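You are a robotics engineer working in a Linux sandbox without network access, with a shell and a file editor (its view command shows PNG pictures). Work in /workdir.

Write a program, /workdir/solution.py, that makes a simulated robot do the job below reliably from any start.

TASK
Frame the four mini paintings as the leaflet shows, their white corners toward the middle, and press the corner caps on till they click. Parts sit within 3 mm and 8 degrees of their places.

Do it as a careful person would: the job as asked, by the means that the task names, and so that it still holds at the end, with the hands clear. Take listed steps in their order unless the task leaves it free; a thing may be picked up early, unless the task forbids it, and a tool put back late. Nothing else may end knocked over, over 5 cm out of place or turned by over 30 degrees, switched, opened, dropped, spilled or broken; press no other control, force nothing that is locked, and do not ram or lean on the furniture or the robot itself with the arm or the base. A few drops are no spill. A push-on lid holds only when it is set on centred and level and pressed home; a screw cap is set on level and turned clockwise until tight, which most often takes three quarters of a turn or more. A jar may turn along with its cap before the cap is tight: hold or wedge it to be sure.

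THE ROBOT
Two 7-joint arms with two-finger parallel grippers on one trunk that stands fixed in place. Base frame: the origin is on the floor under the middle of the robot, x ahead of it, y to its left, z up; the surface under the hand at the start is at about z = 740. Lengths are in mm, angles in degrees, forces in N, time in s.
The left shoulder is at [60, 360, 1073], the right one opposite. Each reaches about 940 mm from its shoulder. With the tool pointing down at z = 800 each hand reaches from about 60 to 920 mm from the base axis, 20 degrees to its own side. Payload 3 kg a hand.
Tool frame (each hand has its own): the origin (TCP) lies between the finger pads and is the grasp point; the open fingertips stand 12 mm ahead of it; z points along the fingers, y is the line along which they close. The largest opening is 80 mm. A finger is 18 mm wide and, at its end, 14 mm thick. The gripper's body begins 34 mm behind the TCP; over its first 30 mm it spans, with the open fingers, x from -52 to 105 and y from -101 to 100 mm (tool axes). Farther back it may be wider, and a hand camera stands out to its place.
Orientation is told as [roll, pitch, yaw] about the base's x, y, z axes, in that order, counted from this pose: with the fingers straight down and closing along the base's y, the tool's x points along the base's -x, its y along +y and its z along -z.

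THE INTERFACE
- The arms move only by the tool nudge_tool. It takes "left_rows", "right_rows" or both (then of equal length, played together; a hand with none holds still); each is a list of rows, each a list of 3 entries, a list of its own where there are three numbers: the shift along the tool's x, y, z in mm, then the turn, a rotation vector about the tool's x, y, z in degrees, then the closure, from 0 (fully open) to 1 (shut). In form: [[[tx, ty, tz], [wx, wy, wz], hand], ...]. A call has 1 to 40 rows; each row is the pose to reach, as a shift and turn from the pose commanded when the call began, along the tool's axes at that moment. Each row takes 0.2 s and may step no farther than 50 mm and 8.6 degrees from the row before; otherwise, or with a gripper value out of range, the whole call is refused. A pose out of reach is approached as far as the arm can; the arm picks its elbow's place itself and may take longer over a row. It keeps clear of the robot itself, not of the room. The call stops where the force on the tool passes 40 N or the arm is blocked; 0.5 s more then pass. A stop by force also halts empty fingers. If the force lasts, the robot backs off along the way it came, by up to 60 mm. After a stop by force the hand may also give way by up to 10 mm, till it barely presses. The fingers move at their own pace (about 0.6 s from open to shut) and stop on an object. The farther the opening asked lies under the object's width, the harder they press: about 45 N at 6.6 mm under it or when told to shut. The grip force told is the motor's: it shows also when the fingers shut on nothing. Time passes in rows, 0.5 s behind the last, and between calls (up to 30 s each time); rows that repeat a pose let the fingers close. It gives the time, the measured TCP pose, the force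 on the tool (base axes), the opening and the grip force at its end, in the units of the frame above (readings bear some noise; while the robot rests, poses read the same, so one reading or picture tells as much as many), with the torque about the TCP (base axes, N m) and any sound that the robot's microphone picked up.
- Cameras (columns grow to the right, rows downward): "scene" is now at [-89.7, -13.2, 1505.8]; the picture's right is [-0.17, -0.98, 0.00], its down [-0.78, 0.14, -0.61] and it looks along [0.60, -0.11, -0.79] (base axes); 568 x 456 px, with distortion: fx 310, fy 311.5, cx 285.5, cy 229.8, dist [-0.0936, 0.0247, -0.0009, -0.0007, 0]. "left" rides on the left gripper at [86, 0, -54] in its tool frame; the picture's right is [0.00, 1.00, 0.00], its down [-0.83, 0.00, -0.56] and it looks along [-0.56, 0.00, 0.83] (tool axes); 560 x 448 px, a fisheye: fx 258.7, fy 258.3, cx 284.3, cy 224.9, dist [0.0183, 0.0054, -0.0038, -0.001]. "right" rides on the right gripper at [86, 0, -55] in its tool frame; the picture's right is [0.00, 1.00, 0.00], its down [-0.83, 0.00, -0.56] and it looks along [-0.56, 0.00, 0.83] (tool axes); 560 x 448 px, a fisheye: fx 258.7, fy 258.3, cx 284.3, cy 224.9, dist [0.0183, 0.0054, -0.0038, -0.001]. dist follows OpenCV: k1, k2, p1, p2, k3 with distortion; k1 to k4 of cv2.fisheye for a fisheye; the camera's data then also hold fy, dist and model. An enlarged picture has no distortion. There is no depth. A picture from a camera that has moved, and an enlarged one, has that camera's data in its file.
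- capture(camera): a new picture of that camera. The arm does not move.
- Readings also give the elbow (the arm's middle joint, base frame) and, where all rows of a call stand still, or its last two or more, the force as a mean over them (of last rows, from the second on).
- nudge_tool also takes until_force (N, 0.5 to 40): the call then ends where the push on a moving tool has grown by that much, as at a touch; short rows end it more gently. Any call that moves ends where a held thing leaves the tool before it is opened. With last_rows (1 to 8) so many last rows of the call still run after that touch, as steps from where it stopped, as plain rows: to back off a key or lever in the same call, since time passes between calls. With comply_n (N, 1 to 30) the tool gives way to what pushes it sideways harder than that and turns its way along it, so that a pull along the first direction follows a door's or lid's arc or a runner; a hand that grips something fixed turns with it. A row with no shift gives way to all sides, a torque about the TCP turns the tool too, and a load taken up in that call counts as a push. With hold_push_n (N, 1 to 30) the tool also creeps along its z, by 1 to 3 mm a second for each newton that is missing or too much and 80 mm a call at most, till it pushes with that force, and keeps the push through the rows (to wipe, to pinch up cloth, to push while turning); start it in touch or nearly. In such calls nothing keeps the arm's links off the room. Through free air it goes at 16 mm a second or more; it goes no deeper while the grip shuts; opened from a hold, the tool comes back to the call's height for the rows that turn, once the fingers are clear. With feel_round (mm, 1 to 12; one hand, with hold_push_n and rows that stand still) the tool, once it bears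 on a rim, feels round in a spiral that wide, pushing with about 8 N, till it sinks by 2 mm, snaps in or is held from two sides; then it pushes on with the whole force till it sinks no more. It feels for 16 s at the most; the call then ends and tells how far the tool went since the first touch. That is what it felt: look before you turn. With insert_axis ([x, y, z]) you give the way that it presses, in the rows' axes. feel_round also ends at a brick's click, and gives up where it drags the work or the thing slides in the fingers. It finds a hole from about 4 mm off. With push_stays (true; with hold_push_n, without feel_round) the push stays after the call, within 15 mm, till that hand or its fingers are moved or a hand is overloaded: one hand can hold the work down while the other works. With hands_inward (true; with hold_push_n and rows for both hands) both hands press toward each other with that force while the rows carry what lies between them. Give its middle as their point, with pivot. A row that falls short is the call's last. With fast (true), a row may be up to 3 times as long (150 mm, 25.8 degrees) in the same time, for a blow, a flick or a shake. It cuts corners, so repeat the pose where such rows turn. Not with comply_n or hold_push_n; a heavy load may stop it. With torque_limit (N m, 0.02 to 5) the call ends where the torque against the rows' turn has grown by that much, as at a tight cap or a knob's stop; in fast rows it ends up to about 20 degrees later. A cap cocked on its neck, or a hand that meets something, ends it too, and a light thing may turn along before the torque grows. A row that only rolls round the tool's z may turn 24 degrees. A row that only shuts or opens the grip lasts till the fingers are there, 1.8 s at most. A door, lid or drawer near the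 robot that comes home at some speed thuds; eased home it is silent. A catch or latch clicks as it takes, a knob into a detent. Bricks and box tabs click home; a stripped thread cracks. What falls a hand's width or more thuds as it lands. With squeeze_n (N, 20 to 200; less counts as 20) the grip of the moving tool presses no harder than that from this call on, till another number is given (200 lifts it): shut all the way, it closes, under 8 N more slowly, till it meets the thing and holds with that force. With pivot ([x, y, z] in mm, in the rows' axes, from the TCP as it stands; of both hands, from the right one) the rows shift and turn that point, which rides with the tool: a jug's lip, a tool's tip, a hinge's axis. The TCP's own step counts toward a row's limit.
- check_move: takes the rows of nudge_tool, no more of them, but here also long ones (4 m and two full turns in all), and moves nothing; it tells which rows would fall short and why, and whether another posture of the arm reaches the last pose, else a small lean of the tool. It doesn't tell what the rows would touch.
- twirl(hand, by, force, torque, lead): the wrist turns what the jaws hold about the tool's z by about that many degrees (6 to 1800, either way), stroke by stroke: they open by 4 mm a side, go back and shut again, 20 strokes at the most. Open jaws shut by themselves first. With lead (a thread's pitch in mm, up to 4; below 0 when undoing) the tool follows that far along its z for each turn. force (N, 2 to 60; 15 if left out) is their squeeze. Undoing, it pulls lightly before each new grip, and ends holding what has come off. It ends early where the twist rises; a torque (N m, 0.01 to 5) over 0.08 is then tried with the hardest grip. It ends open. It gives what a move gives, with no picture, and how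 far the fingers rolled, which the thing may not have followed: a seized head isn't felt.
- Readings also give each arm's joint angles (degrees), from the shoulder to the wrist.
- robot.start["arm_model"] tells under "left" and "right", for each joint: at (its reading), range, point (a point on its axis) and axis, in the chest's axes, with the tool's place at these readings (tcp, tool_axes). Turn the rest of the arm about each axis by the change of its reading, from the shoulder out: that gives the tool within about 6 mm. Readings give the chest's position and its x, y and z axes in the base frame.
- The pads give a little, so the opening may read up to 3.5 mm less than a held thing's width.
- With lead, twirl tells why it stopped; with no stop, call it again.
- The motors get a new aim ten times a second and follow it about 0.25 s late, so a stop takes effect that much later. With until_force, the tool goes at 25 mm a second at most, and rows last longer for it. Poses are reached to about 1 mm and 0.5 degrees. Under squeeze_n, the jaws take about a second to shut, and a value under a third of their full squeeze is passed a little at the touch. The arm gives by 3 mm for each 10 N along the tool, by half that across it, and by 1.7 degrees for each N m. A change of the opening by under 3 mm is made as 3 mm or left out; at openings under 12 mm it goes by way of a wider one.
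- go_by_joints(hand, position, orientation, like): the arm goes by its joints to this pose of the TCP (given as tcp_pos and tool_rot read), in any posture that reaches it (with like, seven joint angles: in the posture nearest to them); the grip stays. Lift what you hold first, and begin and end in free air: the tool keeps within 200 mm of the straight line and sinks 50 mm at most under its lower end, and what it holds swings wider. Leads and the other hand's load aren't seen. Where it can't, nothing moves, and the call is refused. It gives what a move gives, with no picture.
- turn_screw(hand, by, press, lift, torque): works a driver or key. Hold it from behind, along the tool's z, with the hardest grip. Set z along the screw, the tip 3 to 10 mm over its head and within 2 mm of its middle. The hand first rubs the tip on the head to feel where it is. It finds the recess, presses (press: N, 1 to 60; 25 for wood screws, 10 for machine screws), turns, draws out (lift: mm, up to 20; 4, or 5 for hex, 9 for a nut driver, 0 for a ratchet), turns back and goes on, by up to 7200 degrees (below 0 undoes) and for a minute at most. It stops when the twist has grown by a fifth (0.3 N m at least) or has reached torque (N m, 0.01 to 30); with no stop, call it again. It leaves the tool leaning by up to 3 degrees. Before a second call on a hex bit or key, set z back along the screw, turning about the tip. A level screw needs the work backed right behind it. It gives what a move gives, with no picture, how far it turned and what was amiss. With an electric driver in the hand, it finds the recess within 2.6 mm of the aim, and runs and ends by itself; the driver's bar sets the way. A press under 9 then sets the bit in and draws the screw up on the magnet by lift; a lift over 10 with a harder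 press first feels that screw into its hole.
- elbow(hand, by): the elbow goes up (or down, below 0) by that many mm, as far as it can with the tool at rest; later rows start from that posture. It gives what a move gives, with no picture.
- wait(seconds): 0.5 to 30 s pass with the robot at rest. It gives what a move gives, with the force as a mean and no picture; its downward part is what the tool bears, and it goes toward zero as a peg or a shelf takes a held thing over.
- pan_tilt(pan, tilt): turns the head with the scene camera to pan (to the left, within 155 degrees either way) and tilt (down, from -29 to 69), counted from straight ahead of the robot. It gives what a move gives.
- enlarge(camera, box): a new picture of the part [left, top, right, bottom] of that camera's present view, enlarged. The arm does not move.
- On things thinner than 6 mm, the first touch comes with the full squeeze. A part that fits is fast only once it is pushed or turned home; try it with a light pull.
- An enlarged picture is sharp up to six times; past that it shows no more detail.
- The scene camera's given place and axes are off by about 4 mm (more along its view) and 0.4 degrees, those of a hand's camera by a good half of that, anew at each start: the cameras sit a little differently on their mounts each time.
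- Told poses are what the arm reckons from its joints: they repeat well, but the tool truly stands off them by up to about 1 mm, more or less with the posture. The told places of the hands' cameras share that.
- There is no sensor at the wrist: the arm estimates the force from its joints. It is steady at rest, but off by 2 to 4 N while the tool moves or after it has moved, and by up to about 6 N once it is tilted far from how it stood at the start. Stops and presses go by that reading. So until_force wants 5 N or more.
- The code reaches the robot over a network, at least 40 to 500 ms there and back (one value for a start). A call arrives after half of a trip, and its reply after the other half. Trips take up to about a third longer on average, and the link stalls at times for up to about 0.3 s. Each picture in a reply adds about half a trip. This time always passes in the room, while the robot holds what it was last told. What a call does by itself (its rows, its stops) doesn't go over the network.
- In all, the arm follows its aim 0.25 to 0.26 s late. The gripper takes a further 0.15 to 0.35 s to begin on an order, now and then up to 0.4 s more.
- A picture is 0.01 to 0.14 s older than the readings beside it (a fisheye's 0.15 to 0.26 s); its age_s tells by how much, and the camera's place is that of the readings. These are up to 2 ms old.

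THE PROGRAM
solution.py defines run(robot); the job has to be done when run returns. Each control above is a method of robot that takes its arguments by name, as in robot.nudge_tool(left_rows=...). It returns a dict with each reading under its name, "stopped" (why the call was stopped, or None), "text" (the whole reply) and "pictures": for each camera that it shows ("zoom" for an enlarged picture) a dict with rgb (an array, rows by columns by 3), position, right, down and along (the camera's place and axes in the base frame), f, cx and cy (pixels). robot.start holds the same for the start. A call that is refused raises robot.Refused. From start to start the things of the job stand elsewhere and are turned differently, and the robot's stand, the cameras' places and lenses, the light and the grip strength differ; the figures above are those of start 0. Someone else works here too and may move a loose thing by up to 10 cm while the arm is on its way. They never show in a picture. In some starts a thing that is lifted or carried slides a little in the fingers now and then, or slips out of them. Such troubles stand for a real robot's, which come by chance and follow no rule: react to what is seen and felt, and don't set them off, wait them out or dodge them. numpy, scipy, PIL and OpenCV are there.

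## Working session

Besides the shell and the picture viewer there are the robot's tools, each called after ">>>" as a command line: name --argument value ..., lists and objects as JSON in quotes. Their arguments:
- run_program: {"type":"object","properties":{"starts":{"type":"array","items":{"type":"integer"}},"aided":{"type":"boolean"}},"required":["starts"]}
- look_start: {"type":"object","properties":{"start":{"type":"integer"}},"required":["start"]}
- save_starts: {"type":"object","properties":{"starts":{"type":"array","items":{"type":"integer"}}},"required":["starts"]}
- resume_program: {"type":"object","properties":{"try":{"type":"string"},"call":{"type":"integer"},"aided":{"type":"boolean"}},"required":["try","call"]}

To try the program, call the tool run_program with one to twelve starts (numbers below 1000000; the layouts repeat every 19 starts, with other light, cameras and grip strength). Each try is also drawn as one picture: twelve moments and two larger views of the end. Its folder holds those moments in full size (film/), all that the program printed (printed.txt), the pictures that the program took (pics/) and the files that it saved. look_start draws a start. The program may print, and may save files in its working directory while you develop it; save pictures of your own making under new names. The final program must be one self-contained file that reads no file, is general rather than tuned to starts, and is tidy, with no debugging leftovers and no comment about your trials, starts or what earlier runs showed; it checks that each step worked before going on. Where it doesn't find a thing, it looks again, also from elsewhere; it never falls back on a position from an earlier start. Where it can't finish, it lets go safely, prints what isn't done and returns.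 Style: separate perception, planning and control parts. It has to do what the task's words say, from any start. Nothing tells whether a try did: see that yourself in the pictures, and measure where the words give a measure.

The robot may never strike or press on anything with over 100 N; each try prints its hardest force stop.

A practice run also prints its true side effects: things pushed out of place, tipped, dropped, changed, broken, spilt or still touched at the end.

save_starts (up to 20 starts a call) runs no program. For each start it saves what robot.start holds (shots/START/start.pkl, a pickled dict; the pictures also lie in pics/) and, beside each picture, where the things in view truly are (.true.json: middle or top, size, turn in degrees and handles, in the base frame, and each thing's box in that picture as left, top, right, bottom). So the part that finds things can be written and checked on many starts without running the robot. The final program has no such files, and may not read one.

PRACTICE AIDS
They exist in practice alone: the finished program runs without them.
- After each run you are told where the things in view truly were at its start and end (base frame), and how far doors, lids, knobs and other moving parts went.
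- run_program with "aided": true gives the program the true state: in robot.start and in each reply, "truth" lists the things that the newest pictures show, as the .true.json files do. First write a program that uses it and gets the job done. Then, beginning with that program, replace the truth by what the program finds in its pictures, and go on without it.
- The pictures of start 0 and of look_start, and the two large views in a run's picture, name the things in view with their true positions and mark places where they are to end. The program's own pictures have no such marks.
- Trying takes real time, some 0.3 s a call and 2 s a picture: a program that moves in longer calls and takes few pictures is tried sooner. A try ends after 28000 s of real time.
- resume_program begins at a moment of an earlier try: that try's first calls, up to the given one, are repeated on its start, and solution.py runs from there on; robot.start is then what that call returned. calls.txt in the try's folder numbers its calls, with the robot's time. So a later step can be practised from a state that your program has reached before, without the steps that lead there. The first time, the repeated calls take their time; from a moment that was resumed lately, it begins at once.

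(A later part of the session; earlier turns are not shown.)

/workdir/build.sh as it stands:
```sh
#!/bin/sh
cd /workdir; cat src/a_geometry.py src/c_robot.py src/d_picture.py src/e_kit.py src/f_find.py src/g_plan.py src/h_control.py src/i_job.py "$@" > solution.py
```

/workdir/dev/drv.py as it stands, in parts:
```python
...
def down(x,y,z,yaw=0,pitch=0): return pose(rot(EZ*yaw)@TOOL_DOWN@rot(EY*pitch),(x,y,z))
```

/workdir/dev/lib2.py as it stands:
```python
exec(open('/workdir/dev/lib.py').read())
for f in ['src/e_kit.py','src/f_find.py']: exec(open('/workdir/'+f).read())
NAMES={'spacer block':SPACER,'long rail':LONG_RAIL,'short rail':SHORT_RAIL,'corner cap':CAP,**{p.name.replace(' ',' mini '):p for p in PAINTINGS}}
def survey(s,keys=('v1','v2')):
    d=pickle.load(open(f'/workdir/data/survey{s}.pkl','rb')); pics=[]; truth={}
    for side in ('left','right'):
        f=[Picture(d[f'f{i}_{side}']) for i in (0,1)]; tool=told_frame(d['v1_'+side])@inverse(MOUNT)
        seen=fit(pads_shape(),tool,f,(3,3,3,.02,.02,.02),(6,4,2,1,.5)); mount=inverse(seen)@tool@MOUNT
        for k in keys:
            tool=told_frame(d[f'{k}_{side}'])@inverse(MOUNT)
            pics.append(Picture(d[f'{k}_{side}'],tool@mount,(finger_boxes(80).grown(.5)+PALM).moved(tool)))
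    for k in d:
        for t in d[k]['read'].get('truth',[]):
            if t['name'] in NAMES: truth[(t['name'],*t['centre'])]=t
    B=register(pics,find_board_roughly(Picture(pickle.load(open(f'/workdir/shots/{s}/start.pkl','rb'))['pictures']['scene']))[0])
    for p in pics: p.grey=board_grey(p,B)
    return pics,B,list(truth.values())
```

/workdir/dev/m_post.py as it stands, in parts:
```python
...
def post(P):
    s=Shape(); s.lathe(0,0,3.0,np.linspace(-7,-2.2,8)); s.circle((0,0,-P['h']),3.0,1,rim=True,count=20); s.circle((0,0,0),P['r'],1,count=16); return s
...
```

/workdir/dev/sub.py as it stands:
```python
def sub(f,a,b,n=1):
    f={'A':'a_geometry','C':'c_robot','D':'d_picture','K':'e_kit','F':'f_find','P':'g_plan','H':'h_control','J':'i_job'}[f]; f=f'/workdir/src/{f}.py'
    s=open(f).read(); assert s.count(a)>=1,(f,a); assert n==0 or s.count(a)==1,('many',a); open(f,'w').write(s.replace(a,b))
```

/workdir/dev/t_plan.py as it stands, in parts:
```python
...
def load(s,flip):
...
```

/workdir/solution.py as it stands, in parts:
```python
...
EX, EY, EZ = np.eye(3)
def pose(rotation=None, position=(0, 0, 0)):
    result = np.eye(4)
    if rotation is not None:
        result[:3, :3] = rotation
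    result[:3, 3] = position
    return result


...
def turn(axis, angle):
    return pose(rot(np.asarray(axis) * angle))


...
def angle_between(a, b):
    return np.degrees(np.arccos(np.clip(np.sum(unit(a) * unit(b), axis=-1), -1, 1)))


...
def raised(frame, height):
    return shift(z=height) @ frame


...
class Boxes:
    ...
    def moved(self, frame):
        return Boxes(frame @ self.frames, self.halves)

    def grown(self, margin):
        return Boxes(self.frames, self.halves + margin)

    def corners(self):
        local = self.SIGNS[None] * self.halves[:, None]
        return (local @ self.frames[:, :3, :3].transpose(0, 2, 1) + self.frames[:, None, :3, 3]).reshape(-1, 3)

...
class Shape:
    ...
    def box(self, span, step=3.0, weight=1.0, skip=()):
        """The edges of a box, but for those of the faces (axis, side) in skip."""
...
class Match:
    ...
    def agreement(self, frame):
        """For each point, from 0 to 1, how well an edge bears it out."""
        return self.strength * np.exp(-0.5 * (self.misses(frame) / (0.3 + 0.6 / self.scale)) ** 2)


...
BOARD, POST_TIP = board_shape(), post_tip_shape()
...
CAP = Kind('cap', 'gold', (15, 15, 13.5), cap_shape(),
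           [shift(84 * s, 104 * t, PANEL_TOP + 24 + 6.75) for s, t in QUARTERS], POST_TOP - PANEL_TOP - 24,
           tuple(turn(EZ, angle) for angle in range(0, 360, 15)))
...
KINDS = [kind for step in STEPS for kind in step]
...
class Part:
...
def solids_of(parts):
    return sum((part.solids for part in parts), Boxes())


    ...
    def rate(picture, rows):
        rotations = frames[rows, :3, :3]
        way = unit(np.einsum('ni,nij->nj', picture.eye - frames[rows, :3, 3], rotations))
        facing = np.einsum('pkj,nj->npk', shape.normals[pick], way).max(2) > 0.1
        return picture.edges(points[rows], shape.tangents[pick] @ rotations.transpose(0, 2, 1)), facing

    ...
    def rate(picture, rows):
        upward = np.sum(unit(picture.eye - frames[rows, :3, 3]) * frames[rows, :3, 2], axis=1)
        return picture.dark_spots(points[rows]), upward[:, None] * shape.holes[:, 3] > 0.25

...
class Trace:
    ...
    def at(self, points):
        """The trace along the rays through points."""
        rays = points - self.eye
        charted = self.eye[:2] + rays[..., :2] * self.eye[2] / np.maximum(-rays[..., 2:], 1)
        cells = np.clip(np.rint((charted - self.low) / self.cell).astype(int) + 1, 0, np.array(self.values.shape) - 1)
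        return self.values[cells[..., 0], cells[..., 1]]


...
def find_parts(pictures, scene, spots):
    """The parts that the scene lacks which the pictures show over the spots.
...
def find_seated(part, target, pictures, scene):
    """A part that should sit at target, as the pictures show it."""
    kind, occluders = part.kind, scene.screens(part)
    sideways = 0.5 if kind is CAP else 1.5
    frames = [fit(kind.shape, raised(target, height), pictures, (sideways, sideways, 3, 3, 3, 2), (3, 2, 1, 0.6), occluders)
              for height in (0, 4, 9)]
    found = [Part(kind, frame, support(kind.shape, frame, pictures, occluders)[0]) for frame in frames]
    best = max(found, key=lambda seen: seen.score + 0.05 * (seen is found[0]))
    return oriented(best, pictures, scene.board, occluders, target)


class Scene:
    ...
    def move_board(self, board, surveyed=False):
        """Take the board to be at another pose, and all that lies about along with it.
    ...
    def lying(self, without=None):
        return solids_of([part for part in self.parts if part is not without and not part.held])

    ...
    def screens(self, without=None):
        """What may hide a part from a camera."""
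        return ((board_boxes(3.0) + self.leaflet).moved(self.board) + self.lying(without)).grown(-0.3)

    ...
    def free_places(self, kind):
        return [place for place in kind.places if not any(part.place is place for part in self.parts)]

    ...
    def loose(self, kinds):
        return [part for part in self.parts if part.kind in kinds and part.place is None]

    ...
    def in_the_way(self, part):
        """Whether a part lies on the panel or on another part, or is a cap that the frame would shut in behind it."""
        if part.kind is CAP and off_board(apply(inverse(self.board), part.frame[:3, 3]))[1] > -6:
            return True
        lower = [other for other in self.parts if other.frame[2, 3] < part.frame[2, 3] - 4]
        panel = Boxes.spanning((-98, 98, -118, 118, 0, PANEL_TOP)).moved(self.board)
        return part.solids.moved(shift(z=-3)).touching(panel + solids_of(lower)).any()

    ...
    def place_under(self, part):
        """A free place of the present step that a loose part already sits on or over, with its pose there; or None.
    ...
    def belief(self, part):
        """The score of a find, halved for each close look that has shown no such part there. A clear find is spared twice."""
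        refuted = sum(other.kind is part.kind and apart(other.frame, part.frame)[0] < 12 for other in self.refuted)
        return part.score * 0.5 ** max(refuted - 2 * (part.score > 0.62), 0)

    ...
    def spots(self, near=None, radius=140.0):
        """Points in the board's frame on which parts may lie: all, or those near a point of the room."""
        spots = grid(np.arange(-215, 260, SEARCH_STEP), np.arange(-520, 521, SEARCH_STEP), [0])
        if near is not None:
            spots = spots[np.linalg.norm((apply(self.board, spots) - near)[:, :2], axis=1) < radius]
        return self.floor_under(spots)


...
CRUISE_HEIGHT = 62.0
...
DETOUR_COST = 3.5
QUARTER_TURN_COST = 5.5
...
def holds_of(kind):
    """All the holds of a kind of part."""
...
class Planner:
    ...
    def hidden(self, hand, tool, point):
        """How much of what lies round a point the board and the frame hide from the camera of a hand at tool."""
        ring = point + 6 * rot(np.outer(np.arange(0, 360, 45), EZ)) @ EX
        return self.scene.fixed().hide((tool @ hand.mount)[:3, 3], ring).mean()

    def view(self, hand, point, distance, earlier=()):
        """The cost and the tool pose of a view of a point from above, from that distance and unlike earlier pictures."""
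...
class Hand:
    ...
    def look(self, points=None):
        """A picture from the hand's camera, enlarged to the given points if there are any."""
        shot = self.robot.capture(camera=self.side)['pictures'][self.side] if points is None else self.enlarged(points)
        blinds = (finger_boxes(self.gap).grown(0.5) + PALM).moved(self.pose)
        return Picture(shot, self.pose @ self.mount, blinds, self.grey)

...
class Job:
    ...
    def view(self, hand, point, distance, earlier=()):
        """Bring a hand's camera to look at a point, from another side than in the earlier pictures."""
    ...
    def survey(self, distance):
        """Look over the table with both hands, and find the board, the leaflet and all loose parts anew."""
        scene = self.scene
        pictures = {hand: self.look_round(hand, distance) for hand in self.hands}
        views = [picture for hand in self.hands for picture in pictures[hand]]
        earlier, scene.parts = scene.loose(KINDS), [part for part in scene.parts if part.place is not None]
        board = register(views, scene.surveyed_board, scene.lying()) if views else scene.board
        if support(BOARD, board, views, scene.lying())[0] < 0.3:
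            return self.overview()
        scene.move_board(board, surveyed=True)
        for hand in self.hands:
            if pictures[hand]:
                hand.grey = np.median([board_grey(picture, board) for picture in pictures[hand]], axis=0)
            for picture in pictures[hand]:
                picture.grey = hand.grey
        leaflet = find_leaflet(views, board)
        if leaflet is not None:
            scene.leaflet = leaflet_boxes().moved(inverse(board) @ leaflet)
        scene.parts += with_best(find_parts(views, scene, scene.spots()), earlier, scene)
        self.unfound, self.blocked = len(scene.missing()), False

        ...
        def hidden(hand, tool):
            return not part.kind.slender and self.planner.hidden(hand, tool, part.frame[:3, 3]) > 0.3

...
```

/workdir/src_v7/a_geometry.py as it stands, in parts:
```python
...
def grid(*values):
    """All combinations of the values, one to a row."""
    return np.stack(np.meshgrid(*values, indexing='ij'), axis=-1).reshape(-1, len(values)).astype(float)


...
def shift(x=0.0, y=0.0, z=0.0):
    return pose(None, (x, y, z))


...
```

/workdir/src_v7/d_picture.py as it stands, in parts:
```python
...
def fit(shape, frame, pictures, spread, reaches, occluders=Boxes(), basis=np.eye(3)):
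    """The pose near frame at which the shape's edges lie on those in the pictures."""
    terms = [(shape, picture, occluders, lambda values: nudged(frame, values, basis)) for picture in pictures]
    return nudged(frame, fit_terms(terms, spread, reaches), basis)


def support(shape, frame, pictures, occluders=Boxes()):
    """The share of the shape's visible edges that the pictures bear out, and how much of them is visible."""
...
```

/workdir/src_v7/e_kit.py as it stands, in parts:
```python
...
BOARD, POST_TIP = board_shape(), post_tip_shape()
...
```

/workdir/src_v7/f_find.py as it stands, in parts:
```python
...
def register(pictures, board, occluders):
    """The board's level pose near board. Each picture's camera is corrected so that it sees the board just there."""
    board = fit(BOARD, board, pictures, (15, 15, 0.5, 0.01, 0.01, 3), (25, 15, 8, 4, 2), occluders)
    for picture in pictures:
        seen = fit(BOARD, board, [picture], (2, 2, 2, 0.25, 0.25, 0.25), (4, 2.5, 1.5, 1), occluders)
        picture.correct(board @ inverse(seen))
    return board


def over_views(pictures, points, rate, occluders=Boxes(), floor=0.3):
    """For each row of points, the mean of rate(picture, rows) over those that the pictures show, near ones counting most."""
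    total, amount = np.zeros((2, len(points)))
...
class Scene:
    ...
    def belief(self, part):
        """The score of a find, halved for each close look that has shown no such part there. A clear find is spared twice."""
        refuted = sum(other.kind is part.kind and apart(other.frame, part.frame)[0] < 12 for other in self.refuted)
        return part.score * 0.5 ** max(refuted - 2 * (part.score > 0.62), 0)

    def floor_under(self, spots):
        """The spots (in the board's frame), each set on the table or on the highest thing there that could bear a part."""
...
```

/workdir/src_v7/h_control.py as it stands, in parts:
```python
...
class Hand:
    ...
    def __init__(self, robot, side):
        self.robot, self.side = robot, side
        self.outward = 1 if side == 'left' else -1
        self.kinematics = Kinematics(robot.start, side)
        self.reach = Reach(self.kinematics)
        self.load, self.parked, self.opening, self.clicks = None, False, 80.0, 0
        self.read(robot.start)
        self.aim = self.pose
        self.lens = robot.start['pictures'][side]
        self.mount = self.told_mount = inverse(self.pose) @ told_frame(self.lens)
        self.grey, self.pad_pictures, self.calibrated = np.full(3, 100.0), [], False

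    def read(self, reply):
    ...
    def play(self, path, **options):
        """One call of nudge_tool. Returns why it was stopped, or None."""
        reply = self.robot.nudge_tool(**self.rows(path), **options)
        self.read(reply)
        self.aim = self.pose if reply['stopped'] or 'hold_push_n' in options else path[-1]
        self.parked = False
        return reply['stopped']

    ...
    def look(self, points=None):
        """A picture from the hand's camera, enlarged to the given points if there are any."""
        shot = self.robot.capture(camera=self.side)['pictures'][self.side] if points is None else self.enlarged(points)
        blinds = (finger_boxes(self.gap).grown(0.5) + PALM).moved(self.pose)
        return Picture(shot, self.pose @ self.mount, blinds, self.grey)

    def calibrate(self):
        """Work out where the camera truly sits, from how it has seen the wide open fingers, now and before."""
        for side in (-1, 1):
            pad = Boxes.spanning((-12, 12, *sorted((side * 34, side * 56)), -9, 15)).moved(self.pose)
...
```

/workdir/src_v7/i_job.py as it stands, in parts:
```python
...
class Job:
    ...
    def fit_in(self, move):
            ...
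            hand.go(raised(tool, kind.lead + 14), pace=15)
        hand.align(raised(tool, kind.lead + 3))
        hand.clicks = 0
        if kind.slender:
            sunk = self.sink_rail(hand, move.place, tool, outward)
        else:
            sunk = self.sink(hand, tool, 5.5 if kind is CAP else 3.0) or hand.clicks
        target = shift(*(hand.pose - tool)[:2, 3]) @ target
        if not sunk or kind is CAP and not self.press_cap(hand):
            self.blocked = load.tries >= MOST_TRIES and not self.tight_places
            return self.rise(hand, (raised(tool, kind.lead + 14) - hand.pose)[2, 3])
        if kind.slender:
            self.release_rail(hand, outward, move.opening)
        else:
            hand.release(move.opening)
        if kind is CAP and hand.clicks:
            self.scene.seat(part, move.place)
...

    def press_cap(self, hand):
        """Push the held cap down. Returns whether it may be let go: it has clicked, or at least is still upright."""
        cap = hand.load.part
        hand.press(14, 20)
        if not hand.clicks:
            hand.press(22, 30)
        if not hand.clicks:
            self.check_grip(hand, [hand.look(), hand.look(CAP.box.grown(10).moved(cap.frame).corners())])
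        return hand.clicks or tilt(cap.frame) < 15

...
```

```bash
cd /workdir; sed -n 1,18p src/e_kit.py; sed -n 44,190p src/e_kit.py
```

```text
# ======================================================================================
# The kit and its leaflet. The board's frame lies on top of the work board, under the
# middle of the back panel, with x toward the panel's hanger.
# ======================================================================================

BOARD_THICKNESS = 18.0
BOARD_SPAN = np.array([[-175.0, 145.0], [-360.0, 360.0]])
PANEL_TOP, PEG_TOP, POST_TOP = 9.0, 21.0, 41.0
LAP_LENGTH = 18.5
LEAFLET_LEAN = 20.5
QUARTERS = ((1, 1), (1, -1), (-1, 1), (-1, -1))
PINS = [(s * x, t * y, top) for s, t in QUARTERS
        for x, y, top in ((84, 104, POST_TOP), (34, 30, PEG_TOP), (34, 58, PEG_TOP))]
ACROSS = turn(EZ, -90)




def board_boxes(sunk=0.0):
    """The work board and the back panel in its jig, with their tops lower by sunk, and the pins."""
    return Boxes.spanning((*BOARD_SPAN.ravel(), -BOARD_THICKNESS, -sunk), (-102, 102, -122, 122, -5, PANEL_TOP - sunk),
                          (94, 118, -15, 15, -5, PANEL_TOP - sunk),
                          *[(x - 3, x + 3, y - 3, y + 3, PANEL_TOP, top) for x, y, top in PINS])


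def fittings_boxes():
    """What is of wood or brass on the bare board: the jig, the hanger with some room over it, and the pins."""
    return Boxes.spanning(*[(*sorted((s * 93, s * 103)), -123, 123, 0, 8) for s in (-1, 1)],
                          *[(-103, 103, *sorted((s * 113, s * 123)), 0, 8) for s in (-1, 1)],
                          (93, 119, -16, 16, 0, PANEL_TOP + 8),
                          *[(x - 3.5, x + 3.5, y - 3.5, y + 3.5, PANEL_TOP, top) for x, y, top in PINS])


def spacer_shape():
    span = (-26, 26, -16, 16, -10, 10)
    shape = Shape(Boxes.spanning(span))
    shape.box(span, step=2.5)
    for s, t in QUARTERS:
        shape.hole((s * 14, 0, t * 10), 3.5, t)
    return shape


def painting_shape():
    span = (-35, 35, -25, 25, -8, 8)
    shape = Shape(Boxes.spanning(span))
    shape.box(span, step=2.5)
    return shape


def rail_shape(length, laps):
    """A rail whose half laps are at its top (laps = 1) or its bottom (laps = -1)."""
    end, shoulder = length / 2, length / 2 - LAP_LENGTH
    whole, short = (-end, end, -9, 9, *sorted((0, 12 * laps))), (-shoulder, shoulder, -9, 9, *sorted((0, -12 * laps)))
    shape = Shape(Boxes.spanning(whole, short, (-shoulder, shoulder, -9, 9, -2, 2)))
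    shape.box(whole, step=4, weight=0.6, skip=[(2, int(laps < 0))])
    shape.box(short, step=4, weight=0.6, skip=[(2, int(laps > 0))])
    for s, t in QUARTERS:
        shape.line((s * shoulder, t * 9, 0), (s * end, t * 9, 0), -laps * EZ, t * EY)
        shape.line((s * end, t * 9, 0), (s * end, 0, 0), -laps * EZ, s * EX)
        shape.hole((s * (end - 9), 0, 6 * (laps + t)), 3.8, t)
    return shape


def cap_shape():
    shape = Shape()
    shape.circle((0, 0, -6.75), 7.5, -1, rim=True, count=28)
    shape.circle((0, 0, 4.35), 7.5, 1, rim=True, count=28)
    shape.hole((0, 0, -6.75), 3.3, -1)
    shape.lathe(0, 0, 7.5, np.linspace(-5.8, 3.4, 7))
    radii = np.linspace(0.8, 6.8, 9)
    shape.lathe(0, 0, radii, np.sqrt(12.9 ** 2 - radii ** 2) - 6.15, np.degrees(np.arccos(radii / 12.9)))
    return shape


@dataclass(eq=False)
class Kind:
    """A kind of part. Its frame lies in its middle, with x along it and z up in the finished frame."""

    name: str
    tint: str
    size: tuple
    shape: Shape
    places: list
    lead: float
    symmetries: tuple = (np.eye(4), turn(EZ, 180))
    white_corner: tuple = None

    def __post_init__(self):
        self.half = np.array(self.size) / 2
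        self.box = Boxes(np.eye(4), self.half)
        self.solids = self.shape.solids if len(self.shape.solids) else self.box
        self.slender = self.size[0] > 100


def painting(colour, quarter):
    place = shift(34 * quarter[0], 44 * quarter[1], PANEL_TOP + 16) @ ACROSS
    return Kind(f'{colour} painting', colour, (70, 50, 16), painting_shape(), [place], 12.0, (np.eye(4),),
                (29 * quarter[1], -19 * quarter[0], 8))


BOARD, POST_TIP = board_shape(), post_tip_shape()
SPACER = Kind('spacer', 'pale wood', (52, 32, 20), spacer_shape(),
              [shift(34 * s, 44 * t, PANEL_TOP + 10) @ ACROSS for s, t in QUARTERS], PEG_TOP - PANEL_TOP)
PAINTINGS = [painting(*entry) for entry in zip(('teal', 'pink', 'gold', 'blue'), QUARTERS)]
LONG_RAIL = Kind('long rail', 'dark wood', (226, 18, 24), rail_shape(226, -1),
                 [shift(84 * s, 0, PANEL_TOP + 12) @ ACROSS for s in (1, -1)], POST_TOP - PANEL_TOP)
SHORT_RAIL = Kind('short rail', 'dark wood', (186, 18, 24), rail_shape(186, 1),
                  [shift(0, 104 * s, PANEL_TOP + 12) for s in (1, -1)], POST_TOP - PANEL_TOP - 12)
CAP = Kind('cap', 'gold', (15, 15, 13.5), cap_shape(),
           [shift(84 * s, 104 * t, PANEL_TOP + 24 + 6.75) for s, t in QUARTERS], POST_TOP - PANEL_TOP - 24,
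           tuple(turn(EZ, angle) for angle in range(0, 360, 15)))
STEPS = ([SPACER], PAINTINGS, [LONG_RAIL], [SHORT_RAIL], [CAP])
KINDS = [kind for step in STEPS for kind in step]


@dataclass(eq=False)
class Part:
    """A part that has been seen. place is set once it sits in the picture frame."""

    kind: Kind
    frame: np.ndarray
    score: float = 0.0
    place: np.ndarray = None
    held: bool = False
    detours: int = 0
    setbacks: int = 0

    @property
    def solids(self):
        return self.kind.solids.moved(self.frame)


def solids_of(parts):
    return sum((part.solids for part in parts), Boxes())


def leaflet_shape():
    """The lower and side edges of the leaflet's face, from the middle of the lower one."""
    shape, lean = Shape(), rot(EY * LEAFLET_LEAN)
    shape.line(-205 * EY, 205 * EY, -lean[:, 0], step=8)
    for s in (-1, 1):
        shape.line(s * 210 * EY, s * 210 * EY + 120 * lean[:, 2], -lean[:, 0], step=8)
    return shape


def leaflet_boxes():
    """The leaflet's tent, from the middle of its lower front edge."""
    face = Boxes.spanning((0, 30, -212, 212, 0, 285)).moved(turn(EY, LEAFLET_LEAN))
    return face + Boxes.spanning((96, 195, -212, 212, 0, 265), (40, 96, -212, 212, 0, 110))


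def pads_shape():
    """The edges of the wide open fingers' dark pads, in the tool's frame."""
    shape = Shape()
    for s in (-1, 1):
        shape.line((8.75, s * 49.2, -4.8), (8.75, s * 49.2, 7), EX, step=0.7)
        shape.line((7.75, s * 48.2, -5.8), (-7.75, s * 48.2, -5.8), -EZ, step=0.7)
        shape.line((8.75, s * 41, 9.27), (8.75, s * 47.5, 9.27), EX, step=0.35)
        shape.line((-8.75, s * 41, -5.8), (-8.75, s * 47.5, -5.8), -EZ, step=0.35)
    return shape


PADS = pads_shape()
```

```bash
cd /workdir; python3 - <<'E'
exec(open('/workdir/dev/sub.py').read())
# rest before a look
sub('H',"self.load, self.parked, self.opening, self.clicks = None, False, 80.0, 0","self.load, self.parked, self.rested, self.opening, self.clicks = None, False, True, 80.0, 0")
sub('H',"        self.parked = False\n        return reply['stopped']","        self.parked = self.rested = False\n        return reply['stopped']")
sub('H','''        """A picture from the hand's camera, enlarged to the given points if there are any."""
''','''        """A picture from the hand's camera, enlarged to the given points if there are any.

        A picture is older than the readings, so an arm that has just moved first comes to rest.
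        """
        if not self.rested:
            self.read(self.robot.wait(seconds=0.5))
            self.rested = True
''')
# belief
sub('F','''        """The score of a find, halved for each close look that has shown no such part there. A clear find is spared twice."""
''','''        """The score of a find, halved for each close look that has shown no such part there.

        A clear find is spared the first few times.
        """
''')
sub('F',"refuted - 2 * (part.score > 0.62), 0)","refuted - 4 * (part.score > 0.62), 0)")
# register
sub('F','''    """The board's level pose near board. Each picture's camera is corrected so that it sees the board just there."""
    board = fit(BOARD, board, pictures, (15, 15, 0.5, 0.01, 0.01, 3), (25, 15, 8, 4, 2), occluders)
''','''    """The board's level pose near board. Each picture's camera is corrected so that it sees the board just there.

    The jig's edges can pass for the panel's, so the poses one jig's width to each side are tried too.
    """
    spread = (15, 15, 0.5, 0.01, 0.01, 3)
    rough = fit(BOARD, board, pictures, spread, (25, 15, 8, 4, 2), occluders)
    tried = [fit(BOARD, rough @ shift(*step), pictures, spread, (4, 2), occluders)
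             for step in grid([0, -6.5, 6.5], [0, -7.5, 7.5], [0])]
    board = max(tried, key=lambda frame: support(BOARD, frame, pictures, occluders)[0])
''')
# cap beside its post
sub('J',"not self.press_cap(hand):","not self.press_cap(hand, tool):")
sub('J','''    def press_cap(self, hand):
        """Push the held cap down. Returns whether it may be let go: it has clicked, or at least is still upright."""
        cap = hand.load.part
''','''    def press_cap(self, hand, tool):
        """Push the held cap down, unless it has strayed from the planned pose of the tool and sunk beside its post.

        Returns whether it may be let go: it has clicked, or at least is still upright.
        """
        cap = hand.load.part
        if not hand.clicks and np.linalg.norm((hand.pose - tool)[:2, 3]) > 5.5:
            return False
''')
E
awk 'length>120 {print FILENAME":"FNR":"$0}' src/*.py
```

```text
src/f_find.py:92:    """For each row of points, the mean of rate(picture, rows) over those that the pictures show, near ones counting most."""
src/f_find.py:171:    """The poses, in the board's frame, in which a part can rest over the spots: flat, or leaning on the board's edge."""
src/f_find.py:338:        total = sum(np.sum(trace.at(placed) * np.maximum(way @ normals.T, 0), axis=1) for trace, way in zip(traces, ways))
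src/f_find.py:370:            frame = fit(kind.shape, frames[0] @ turn(EX, roll), views, (5, 5, 5, 12, 12, 12), (6, 4, 2.5, 1.5, 1), occluders)
src/f_find.py:439:    return [oriented(part, pictures, board, scene.screens() + solids_of([other for other in found if other is not part]))
src/f_find.py:456:    """From 0 to 1, how well close pictures bear out a part at frame. Flat faces may glare, so only their edges count."""
src/f_find.py:467:    points, tangents, agreement = map(np.concatenate, zip(*[(m.local, m.tangents, m.agreement(frame)) for m in matches]))
src/f_find.py:545:    return max(((frame, support(POST_TIP, frame, pictures, occluders)[0]) for frame in frames), key=lambda pair: pair[1])
src/f_find.py:552:    frames = [fit(kind.shape, raised(target, height), pictures, (sideways, sideways, 3, 3, 3, 2), (3, 2, 1, 0.6), occluders)
src/f_find.py:623:        return [part for part in self.loose(KINDS) if part.setbacks < 5 and self.in_the_way(part)] or self.loose(self.step())
src/f_find.py:661:        """The spots (in the board's frame), each set on the table or on the highest thing there that could bear a part."""
src/g_plan.py:38:            for depth, cost in ((4.3, 1.8), (8, 0.9), (11, 0.1), (14, 0.0))[0 if kind.slender and angle % 90 == 0 else 1:]:
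src/g_plan.py:72:    for skew, aside in [(s, 0) for s in ((-20, -10, 10, 20) if lying else (-5, 5))] + [(0, a) for a in (-28, -14, 14, 28)]:
src/g_plan.py:250:        cost = hold.cost + DETOUR_COST * (1 + part.detours) + QUARTER_TURN_COST * turns_left + (1 if turns_left == 1 else 5)
src/g_plan.py:395:        """The cost and the tool pose of a view of a point from above, from that distance and unlike earlier pictures."""
src/g_plan.py:403:            costs += 3 * np.maximum(1 - angle_between((tools @ hand.mount)[:, :3, 3] - point, picture.eye - point) / 40, 0)
src/g_plan.py:431:        plain[:, 2, 3] = np.maximum(start[2, 3] + shares * (goal - start)[2, 3], self.scene.board[2, 3] + CRUISE_HEIGHT + under)
src/i_job.py:140:        board = fit(BOARD, scene.surveyed_board, [picture], (1.5, 1.5, 0.6, 0.01, 0.01, 0.15), (4, 2.5, 1.2), scene.lying())
src/i_job.py:152:            scene.parts += [part for part in find_parts(pictures, scene, scene.spots(point)) if scene.belief(part) > least]
src/i_job.py:181:            distance = min(np.linalg.norm(part.frame[:2, 3] - hand.pose[:2, 3]) + 400 * hand.parked for hand in self.hands)
src/i_job.py:193:        if move is None or self.scene.place_under(part) or hidden(move.hand, raised(move.hold.tool, self.LOOK_HEIGHTS[0])):
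src/i_job.py:260:        """Put the held part on a free spot. If it keeps touching too early, it hangs lower in the jaws than it seemed."""
src/i_job.py:302:            focus = (kind.box.grown(6).moved(hand.load.part.frame) + kind.box.grown(10).moved(scene.board @ end)).corners()
src/i_job.py:306:        scene.move_board(fit(BOARD, scene.surveyed_board, pictures, (2, 2, 1, 0.01, 0.01, 0.2), (4, 2.5, 1.2), occluders))
src/i_job.py:408:        """See whether a part that was let go sits on its place. It is pressed if it stands proud or has yet to click."""
src/i_job.py:411:            pictures = [hand.look(kind.box.grown(10).moved(target).corners())] + [hand.look() for _ in range(kind.slender)]
src/i_job.py:500:            left = [f'{len(self.scene.free_places(kind))} x {kind.name}' for kind in KINDS if self.scene.free_places(kind)]
```

```bash
cd /workdir; sed -n 330,341p src/f_find.py; sed -n 362,374p src/f_find.py; sed -n 392,441p src/g_plan.py
```

```text
def covering_poses(kind, traces, spots):
    """Poses over the spots, at any tilt, in which a part covers the traces well, the best first. A random search."""
    points, normals = skin(kind)
    random = np.random.default_rng(0)

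    def cover(frames):
        placed = apply_each(frames, points)
        ways = [unit(np.einsum('ni,nij->nj', trace.eye - frames[:, :3, 3], frames[:, :3, :3])) for trace in traces]
        total = sum(np.sum(trace.at(placed) * np.maximum(way @ normals.T, 0), axis=1) for trace, way in zip(traces, ways))
        floor = np.where(off_board(placed).max(-1) > 0, -BOARD_THICKNESS, 0.0)
        return np.where(np.all(placed[..., 2] > floor - 2, axis=1), total, -np.inf)

        return search_caps(pictures, board, spots, occluders + fittings_boxes().moved(board))
    frames = board @ covering_poses(kind, [Trace(kind, picture, board, known, spots) for picture in pictures], spots)
    spreads = frames[:, :3, :3] * kind.half @ frames[:, :3, :3].transpose(0, 2, 1)
    extents = np.hstack([frames[:, :3, 3], spreads.reshape(-1, 9)])
    found = []
    while len(frames) and len(found) < 12:
        views = nearest_views(pictures, frames[0, :3, 3])
        for roll in range(0, 360, 90 if kind.slender else 360) if views else ():
            frame = fit(kind.shape, frames[0] @ turn(EX, roll), views, (5, 5, 5, 12, 12, 12), (6, 4, 2.5, 1.5, 1), occluders)
            found.append(judge(kind, frame, views, occluders))
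        others = np.linalg.norm(extents - extents[0], axis=1) > 5
        frames, extents = frames[others], extents[others]
    return found
        return self.scene.fixed().hide((tool @ hand.mount)[:3, 3], ring).mean()

    def view(self, hand, point, distance, earlier=()):
        """The cost and the tool pose of a view of a point from above, from that distance and unlike earlier pictures."""
        pitches, offsets = np.array([0, 15, 30]), distance * grid([-0.25, 0, 0.25], [-0.25, 0, 0.25], [0])
        tools = leaning_tools(np.arange(0, 360, 20), pitches)
        sighted = apply(hand.mount, distance * EZ)
        tools = poses(tools[:, None, :3, :3], (point - tools[:, :3, :3] @ sighted)[:, None] + offsets)
        costs = (hand.reach.strain(tools, hand.joints[6]) + np.abs(pitch_of(tools) - 15) / 50
                 + np.resize(2 * np.linalg.norm(offsets, axis=1) / distance, len(tools)))
        for picture in earlier:
            costs += 3 * np.maximum(1 - angle_between((tools @ hand.mount)[:, :3, 3] - point, picture.eye - point) / 40, 0)
        costs[~(HAND + finger_boxes(80)).grown(15).fit_at(tools, self.obstacles())] = np.inf
        return min(((costs[k] + 5 * self.hidden(hand, tools[k], point), tools[k]) for k in np.argsort(costs)[:100]),
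                   key=lambda entry: entry[0])

    def parking(self, hand):
        """Tool poses off to the hand's own side, with the elbow ahead of the shoulder, the best first."""
        spot = apply(self.scene.board, (0, 510 * hand.outward, 320))
        spot[0] = hand.kinematics.shoulder[0] + 540
        tools = pose(None, spot) @ leaning_tools(np.arange(0, 360, 30), [0])
        middle = (hand.kinematics.low[6] + hand.kinematics.high[6]) / 2
        return tools[np.argsort(hand.reach.strain(tools, (2 * hand.joints[6] + middle) / 3))[:3]]

    def routes(self, hand, goal):
        """Paths on which a hand and its load get to a pose without touching anything, the plainest first.

        A hand that stands where something may be first rises out of there.
        """
        other = self.other(hand)
        obstacles = self.scene.obstacles() + self.bases + other.body().moved(other.pose)
        body = hand.body()
        lift = 20 * np.argmax(body.fit_at(np.array([raised(hand.aim, 20 * k) for k in range(9)]), obstacles))
        start = raised(hand.aim, lift)
        joints = hand.kinematics.solve(goal)[0][0]
        shares = np.linspace(0, 1, 3 + int(np.abs(joints - hand.joints).max() / 20))
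        plain = hand.kinematics.forward(hand.joints + shares[:, None] * (joints - hand.joints))[0]
        plain[0], plain[-1] = start, goal
        under = plain[:, 2, 3] - apply_each(plain, body.corners())[..., 2].min(1)
        plain[:, 2, 3] = np.maximum(start[2, 3] + shares * (goal - start)[2, 3], self.scene.board[2, 3] + CRUISE_HEIGHT + under)
        distance, angle = apart(start, goal)
        paths = [[goal]] if distance < 70 and angle < 30 and not lift else []
        for detour in ((0, 0, 0), (0, 0, 50), (-80, 0, 30), (80, 0, 30), (-160, 0, 60), (0, 100 * hand.outward, 90)):
            paths.append([plain[0], *(shift(*detour) @ plain[1:-1]), plain[-1], goal])
        for margin in (12, 1):
            for path in paths:
                steps = np.array(dense([start, *path], 20))
                ends = np.minimum(*[np.linalg.norm(steps[:, :2, 3] - end[:2, 3], axis=1) for end in (start, goal)])
                if body.grown(margin).fit_at(steps[ends > 30], obstacles).all() and HAND.fit_at(steps, obstacles).all():
                    yield path
```

```bash
cd /workdir; python3 - <<'E'
exec(open('/workdir/dev/sub.py').read())
sub('F','"""For each row of points, the mean of rate(picture, rows) over those that the pictures show, near ones counting most."""','"""For each row of points, the mean of rate(picture, rows) over those in view. Near pictures count most."""')
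sub('F','''"""The poses, in the board's frame, in which a part can rest over the spots: flat, or leaning on the board's edge."""''','''"""The poses, in the board's frame, in which a part can rest over the spots: flat, or leaning on its edge."""''')
sub('F',"total = sum(np.sum(trace.at(placed) * np.maximum(way @ normals.T, 0), axis=1) for trace, way in zip(traces, ways))",
 "total = sum(np.sum(trace.at(placed) * np.maximum(way @ normals.T, 0), axis=1)\n                    for trace, way in zip(traces, ways))")
sub('F',"            frame = fit(kind.shape, frames[0] @ turn(EX, roll), views, (5, 5, 5, 12, 12, 12), (6, 4, 2.5, 1.5, 1), occluders)",
 "            rolled = frames[0] @ turn(EX, roll)\n            frame = fit(kind.shape, rolled, views, (5, 5, 5, 12, 12, 12), (6, 4, 2.5, 1.5, 1), occluders)")
sub('F',"scene.screens() + solids_of([other for other in found if other is not part]))\n            for part in found]","scene.screens() + solids_of([rest for rest in found if rest is not part]))\n            for part in found]")
sub('F','"""From 0 to 1, how well close pictures bear out a part at frame. Flat faces may glare, so only their edges count."""','"""From 0 to 1, how well close pictures bear out a part at frame. Flat faces may glare, so only edges count."""')
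sub('F',"    points, tangents, agreement = map(np.concatenate, zip(*[(m.local, m.tangents, m.agreement(frame)) for m in matches]))",
 "    edges = [(match.local, match.tangents, match.agreement(frame)) for match in matches]\n    points, tangents, agreement = map(np.concatenate, zip(*edges))")
sub('F',"    return max(((frame, support(POST_TIP, frame, pictures, occluders)[0]) for frame in frames), key=lambda pair: pair[1])",
 "    found = [(frame, support(POST_TIP, frame, pictures, occluders)[0]) for frame in frames]\n    return max(found, key=lambda entry: entry[1])")
sub('F',"    sideways = 0.5 if kind is CAP else 1.5\n    frames = [fit(kind.shape, raised(target, height), pictures, (sideways, sideways, 3, 3, 3, 2), (3, 2, 1, 0.6), occluders)",
 "    spread = (0.5, 0.5, 3, 3, 3, 2) if kind is CAP else (1.5, 1.5, 3, 3, 3, 2)\n    frames = [fit(kind.shape, raised(target, height), pictures, spread, (3, 2, 1, 0.6), occluders)")
sub('F',"        return [part for part in self.loose(KINDS) if part.setbacks < 5 and self.in_the_way(part)] or self.loose(self.step())",
 "        hindering = [part for part in self.loose(KINDS) if part.setbacks < 5 and self.in_the_way(part)]\n        return hindering or self.loose(self.step())")
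sub('F','''"""The spots (in the board's frame), each set on the table or on the highest thing there that could bear a part."""''','''"""The spots (in the board's frame), each set on the table or on the highest thing that can bear a part."""''')
sub('P',"            for depth, cost in ((4.3, 1.8), (8, 0.9), (11, 0.1), (14, 0.0))[0 if kind.slender and angle % 90 == 0 else 1:]:",
 "            shallow = [(4.3, 1.8)] if kind.slender and angle % 90 == 0 else []\n            for depth, cost in shallow + [(8, 0.9), (11, 0.1), (14, 0.0)]:")
sub('P',"    found = []\n    for skew, aside in [(s, 0) for s in ((-20, -10, 10, 20) if lying else (-5, 5))] + [(0, a) for a in (-28, -14, 14, 28)]:",
 "    found, skews = [], (-20, -10, 10, 20) if lying else (-5, 5)\n    for skew, aside in [(angle, 0) for angle in skews] + [(0, offset) for offset in (-28, -14, 14, 28)]:")
sub('P',"        cost = hold.cost + DETOUR_COST * (1 + part.detours) + QUARTER_TURN_COST * turns_left + (1 if turns_left == 1 else 5)",
 "        tipping = 1 if turns_left == 1 else 5\n        cost = hold.cost + DETOUR_COST * (1 + part.detours) + QUARTER_TURN_COST * turns_left + tipping")
sub('P','"""The cost and the tool pose of a view of a point from above, from that distance and unlike earlier pictures."""','"""The cost and the tool pose of a view of a point from above, from that distance and unlike earlier ones."""')
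sub('P',"            costs += 3 * np.maximum(1 - angle_between((tools @ hand.mount)[:, :3, 3] - point, picture.eye - point) / 40, 0)",
 "            parallax = angle_between((tools @ hand.mount)[:, :3, 3] - point, picture.eye - point)\n            costs += 3 * np.maximum(1 - parallax / 40, 0)")
sub('P',"        plain[:, 2, 3] = np.maximum(start[2, 3] + shares * (goal - start)[2, 3], self.scene.board[2, 3] + CRUISE_HEIGHT + under)",
 "        cruising = self.scene.board[2, 3] + CRUISE_HEIGHT + under\n        plain[:, 2, 3] = np.maximum(start[2, 3] + shares * (goal - start)[2, 3], cruising)")
sub('J',"        scene = self.scene\n        board = fit(BOARD, scene.surveyed_board, [picture], (1.5, 1.5, 0.6, 0.01, 0.01, 0.15), (4, 2.5, 1.2), scene.lying())",
 "        scene, spread = self.scene, (1.5, 1.5, 0.6, 0.01, 0.01, 0.15)\n        board = fit(BOARD, scene.surveyed_board, [picture], spread, (4, 2.5, 1.2), scene.lying())")
sub('J',"            scene.parts += [part for part in find_parts(pictures, scene, scene.spots(point)) if scene.belief(part) > least]",
 "            found = find_parts(pictures, scene, scene.spots(point))\n            scene.parts += [part for part in found if scene.belief(part) > least]")
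sub('J',"            distance = min(np.linalg.norm(part.frame[:2, 3] - hand.pose[:2, 3]) + 400 * hand.parked for hand in self.hands)",
 "            distance = min(np.linalg.norm((part.frame - hand.pose)[:2, 3]) + 400 * hand.parked for hand in self.hands)")
sub('J',"        if move is None or self.scene.place_under(part) or hidden(move.hand, raised(move.hold.tool, self.LOOK_HEIGHTS[0])):",
 "        if (move is None or self.scene.place_under(part)\n                or hidden(move.hand, raised(move.hold.tool, self.LOOK_HEIGHTS[0]))):")
sub('J','"""Put the held part on a free spot. If it keeps touching too early, it hangs lower in the jaws than it seemed."""','"""Put the held part on a free spot. If it keeps touching too early, it hangs lower than it seemed."""')
sub('J',"            focus = (kind.box.grown(6).moved(hand.load.part.frame) + kind.box.grown(10).moved(scene.board @ end)).corners()",
 "            held, placed = kind.box.grown(6).moved(hand.load.part.frame), kind.box.grown(10).moved(scene.board @ end)\n            focus = (held + placed).corners()")
sub('J',"        scene.move_board(fit(BOARD, scene.surveyed_board, pictures, (2, 2, 1, 0.01, 0.01, 0.2), (4, 2.5, 1.2), occluders))",
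 "        level = fit(BOARD, scene.surveyed_board, pictures, (2, 2, 1, 0.01, 0.01, 0.2), (4, 2.5, 1.2), occluders)\n        scene.move_board(level)")
sub('J','"""See whether a part that was let go sits on its place. It is pressed if it stands proud or has yet to click."""','"""See whether a part that was let go sits on its place. Press it if it stands proud or has yet to click."""')
sub('J',"            pictures = [hand.look(kind.box.grown(10).moved(target).corners())] + [hand.look() for _ in range(kind.slender)]",
 "            pictures = [hand.look(kind.box.grown(10).moved(target).corners())] + ([hand.look()] if kind.slender else [])")
sub('J',"""            left = [f'{len(self.scene.free_places(kind))} x {kind.name}' for kind in KINDS if self.scene.free_places(kind)]
""","""            counts = {kind.name: len(self.scene.free_places(kind)) for kind in KINDS}
            left = [f'{count} x {name}' for name, count in counts.items() if count]
""")
E
awk 'length>120 {print FILENAME":"FNR":"$0}' src/*.py; ./build.sh; python3 -m pyflakes solution.py 2>&1 | head; python3 -c "import solution; print([len(solution.holds_of(k)) for k in solution.KINDS])"; cat src_v7/{a,c,d,e,f,g,h,i}_*.py > /tmp/old.py; (cd /tmp; python3 -c "import old; print([len(old.holds_of(k)) for k in old.KINDS])"); cat dev/lib3.py | head -20
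```

```text
python3.13: No module named pyflakes
[2920, 2920, 2920, 2920, 2920, 2642, 2718, 3002]
[2920, 2920, 2920, 2920, 2920, 2642, 2718, 3002]
exec(open('/workdir/dev/lib2.py').read())
for f in ['g_plan','h_control','i_job']: exec(open(f'/workdir/src/{f}.py').read())
class Fake:
    def __init__(s,n): s.start=pickle.load(open(f'/workdir/shots/{n}/start.pkl','rb'))
```

```bash
cd /workdir; ./build.sh dev/dbg.py; python3 -c "import solution"; awk 'length>120 {print FILENAME":"FNR": "length}' src/*.py; rm -rf src_v8; cp -r src src_v8
```

```text
(no output)
```

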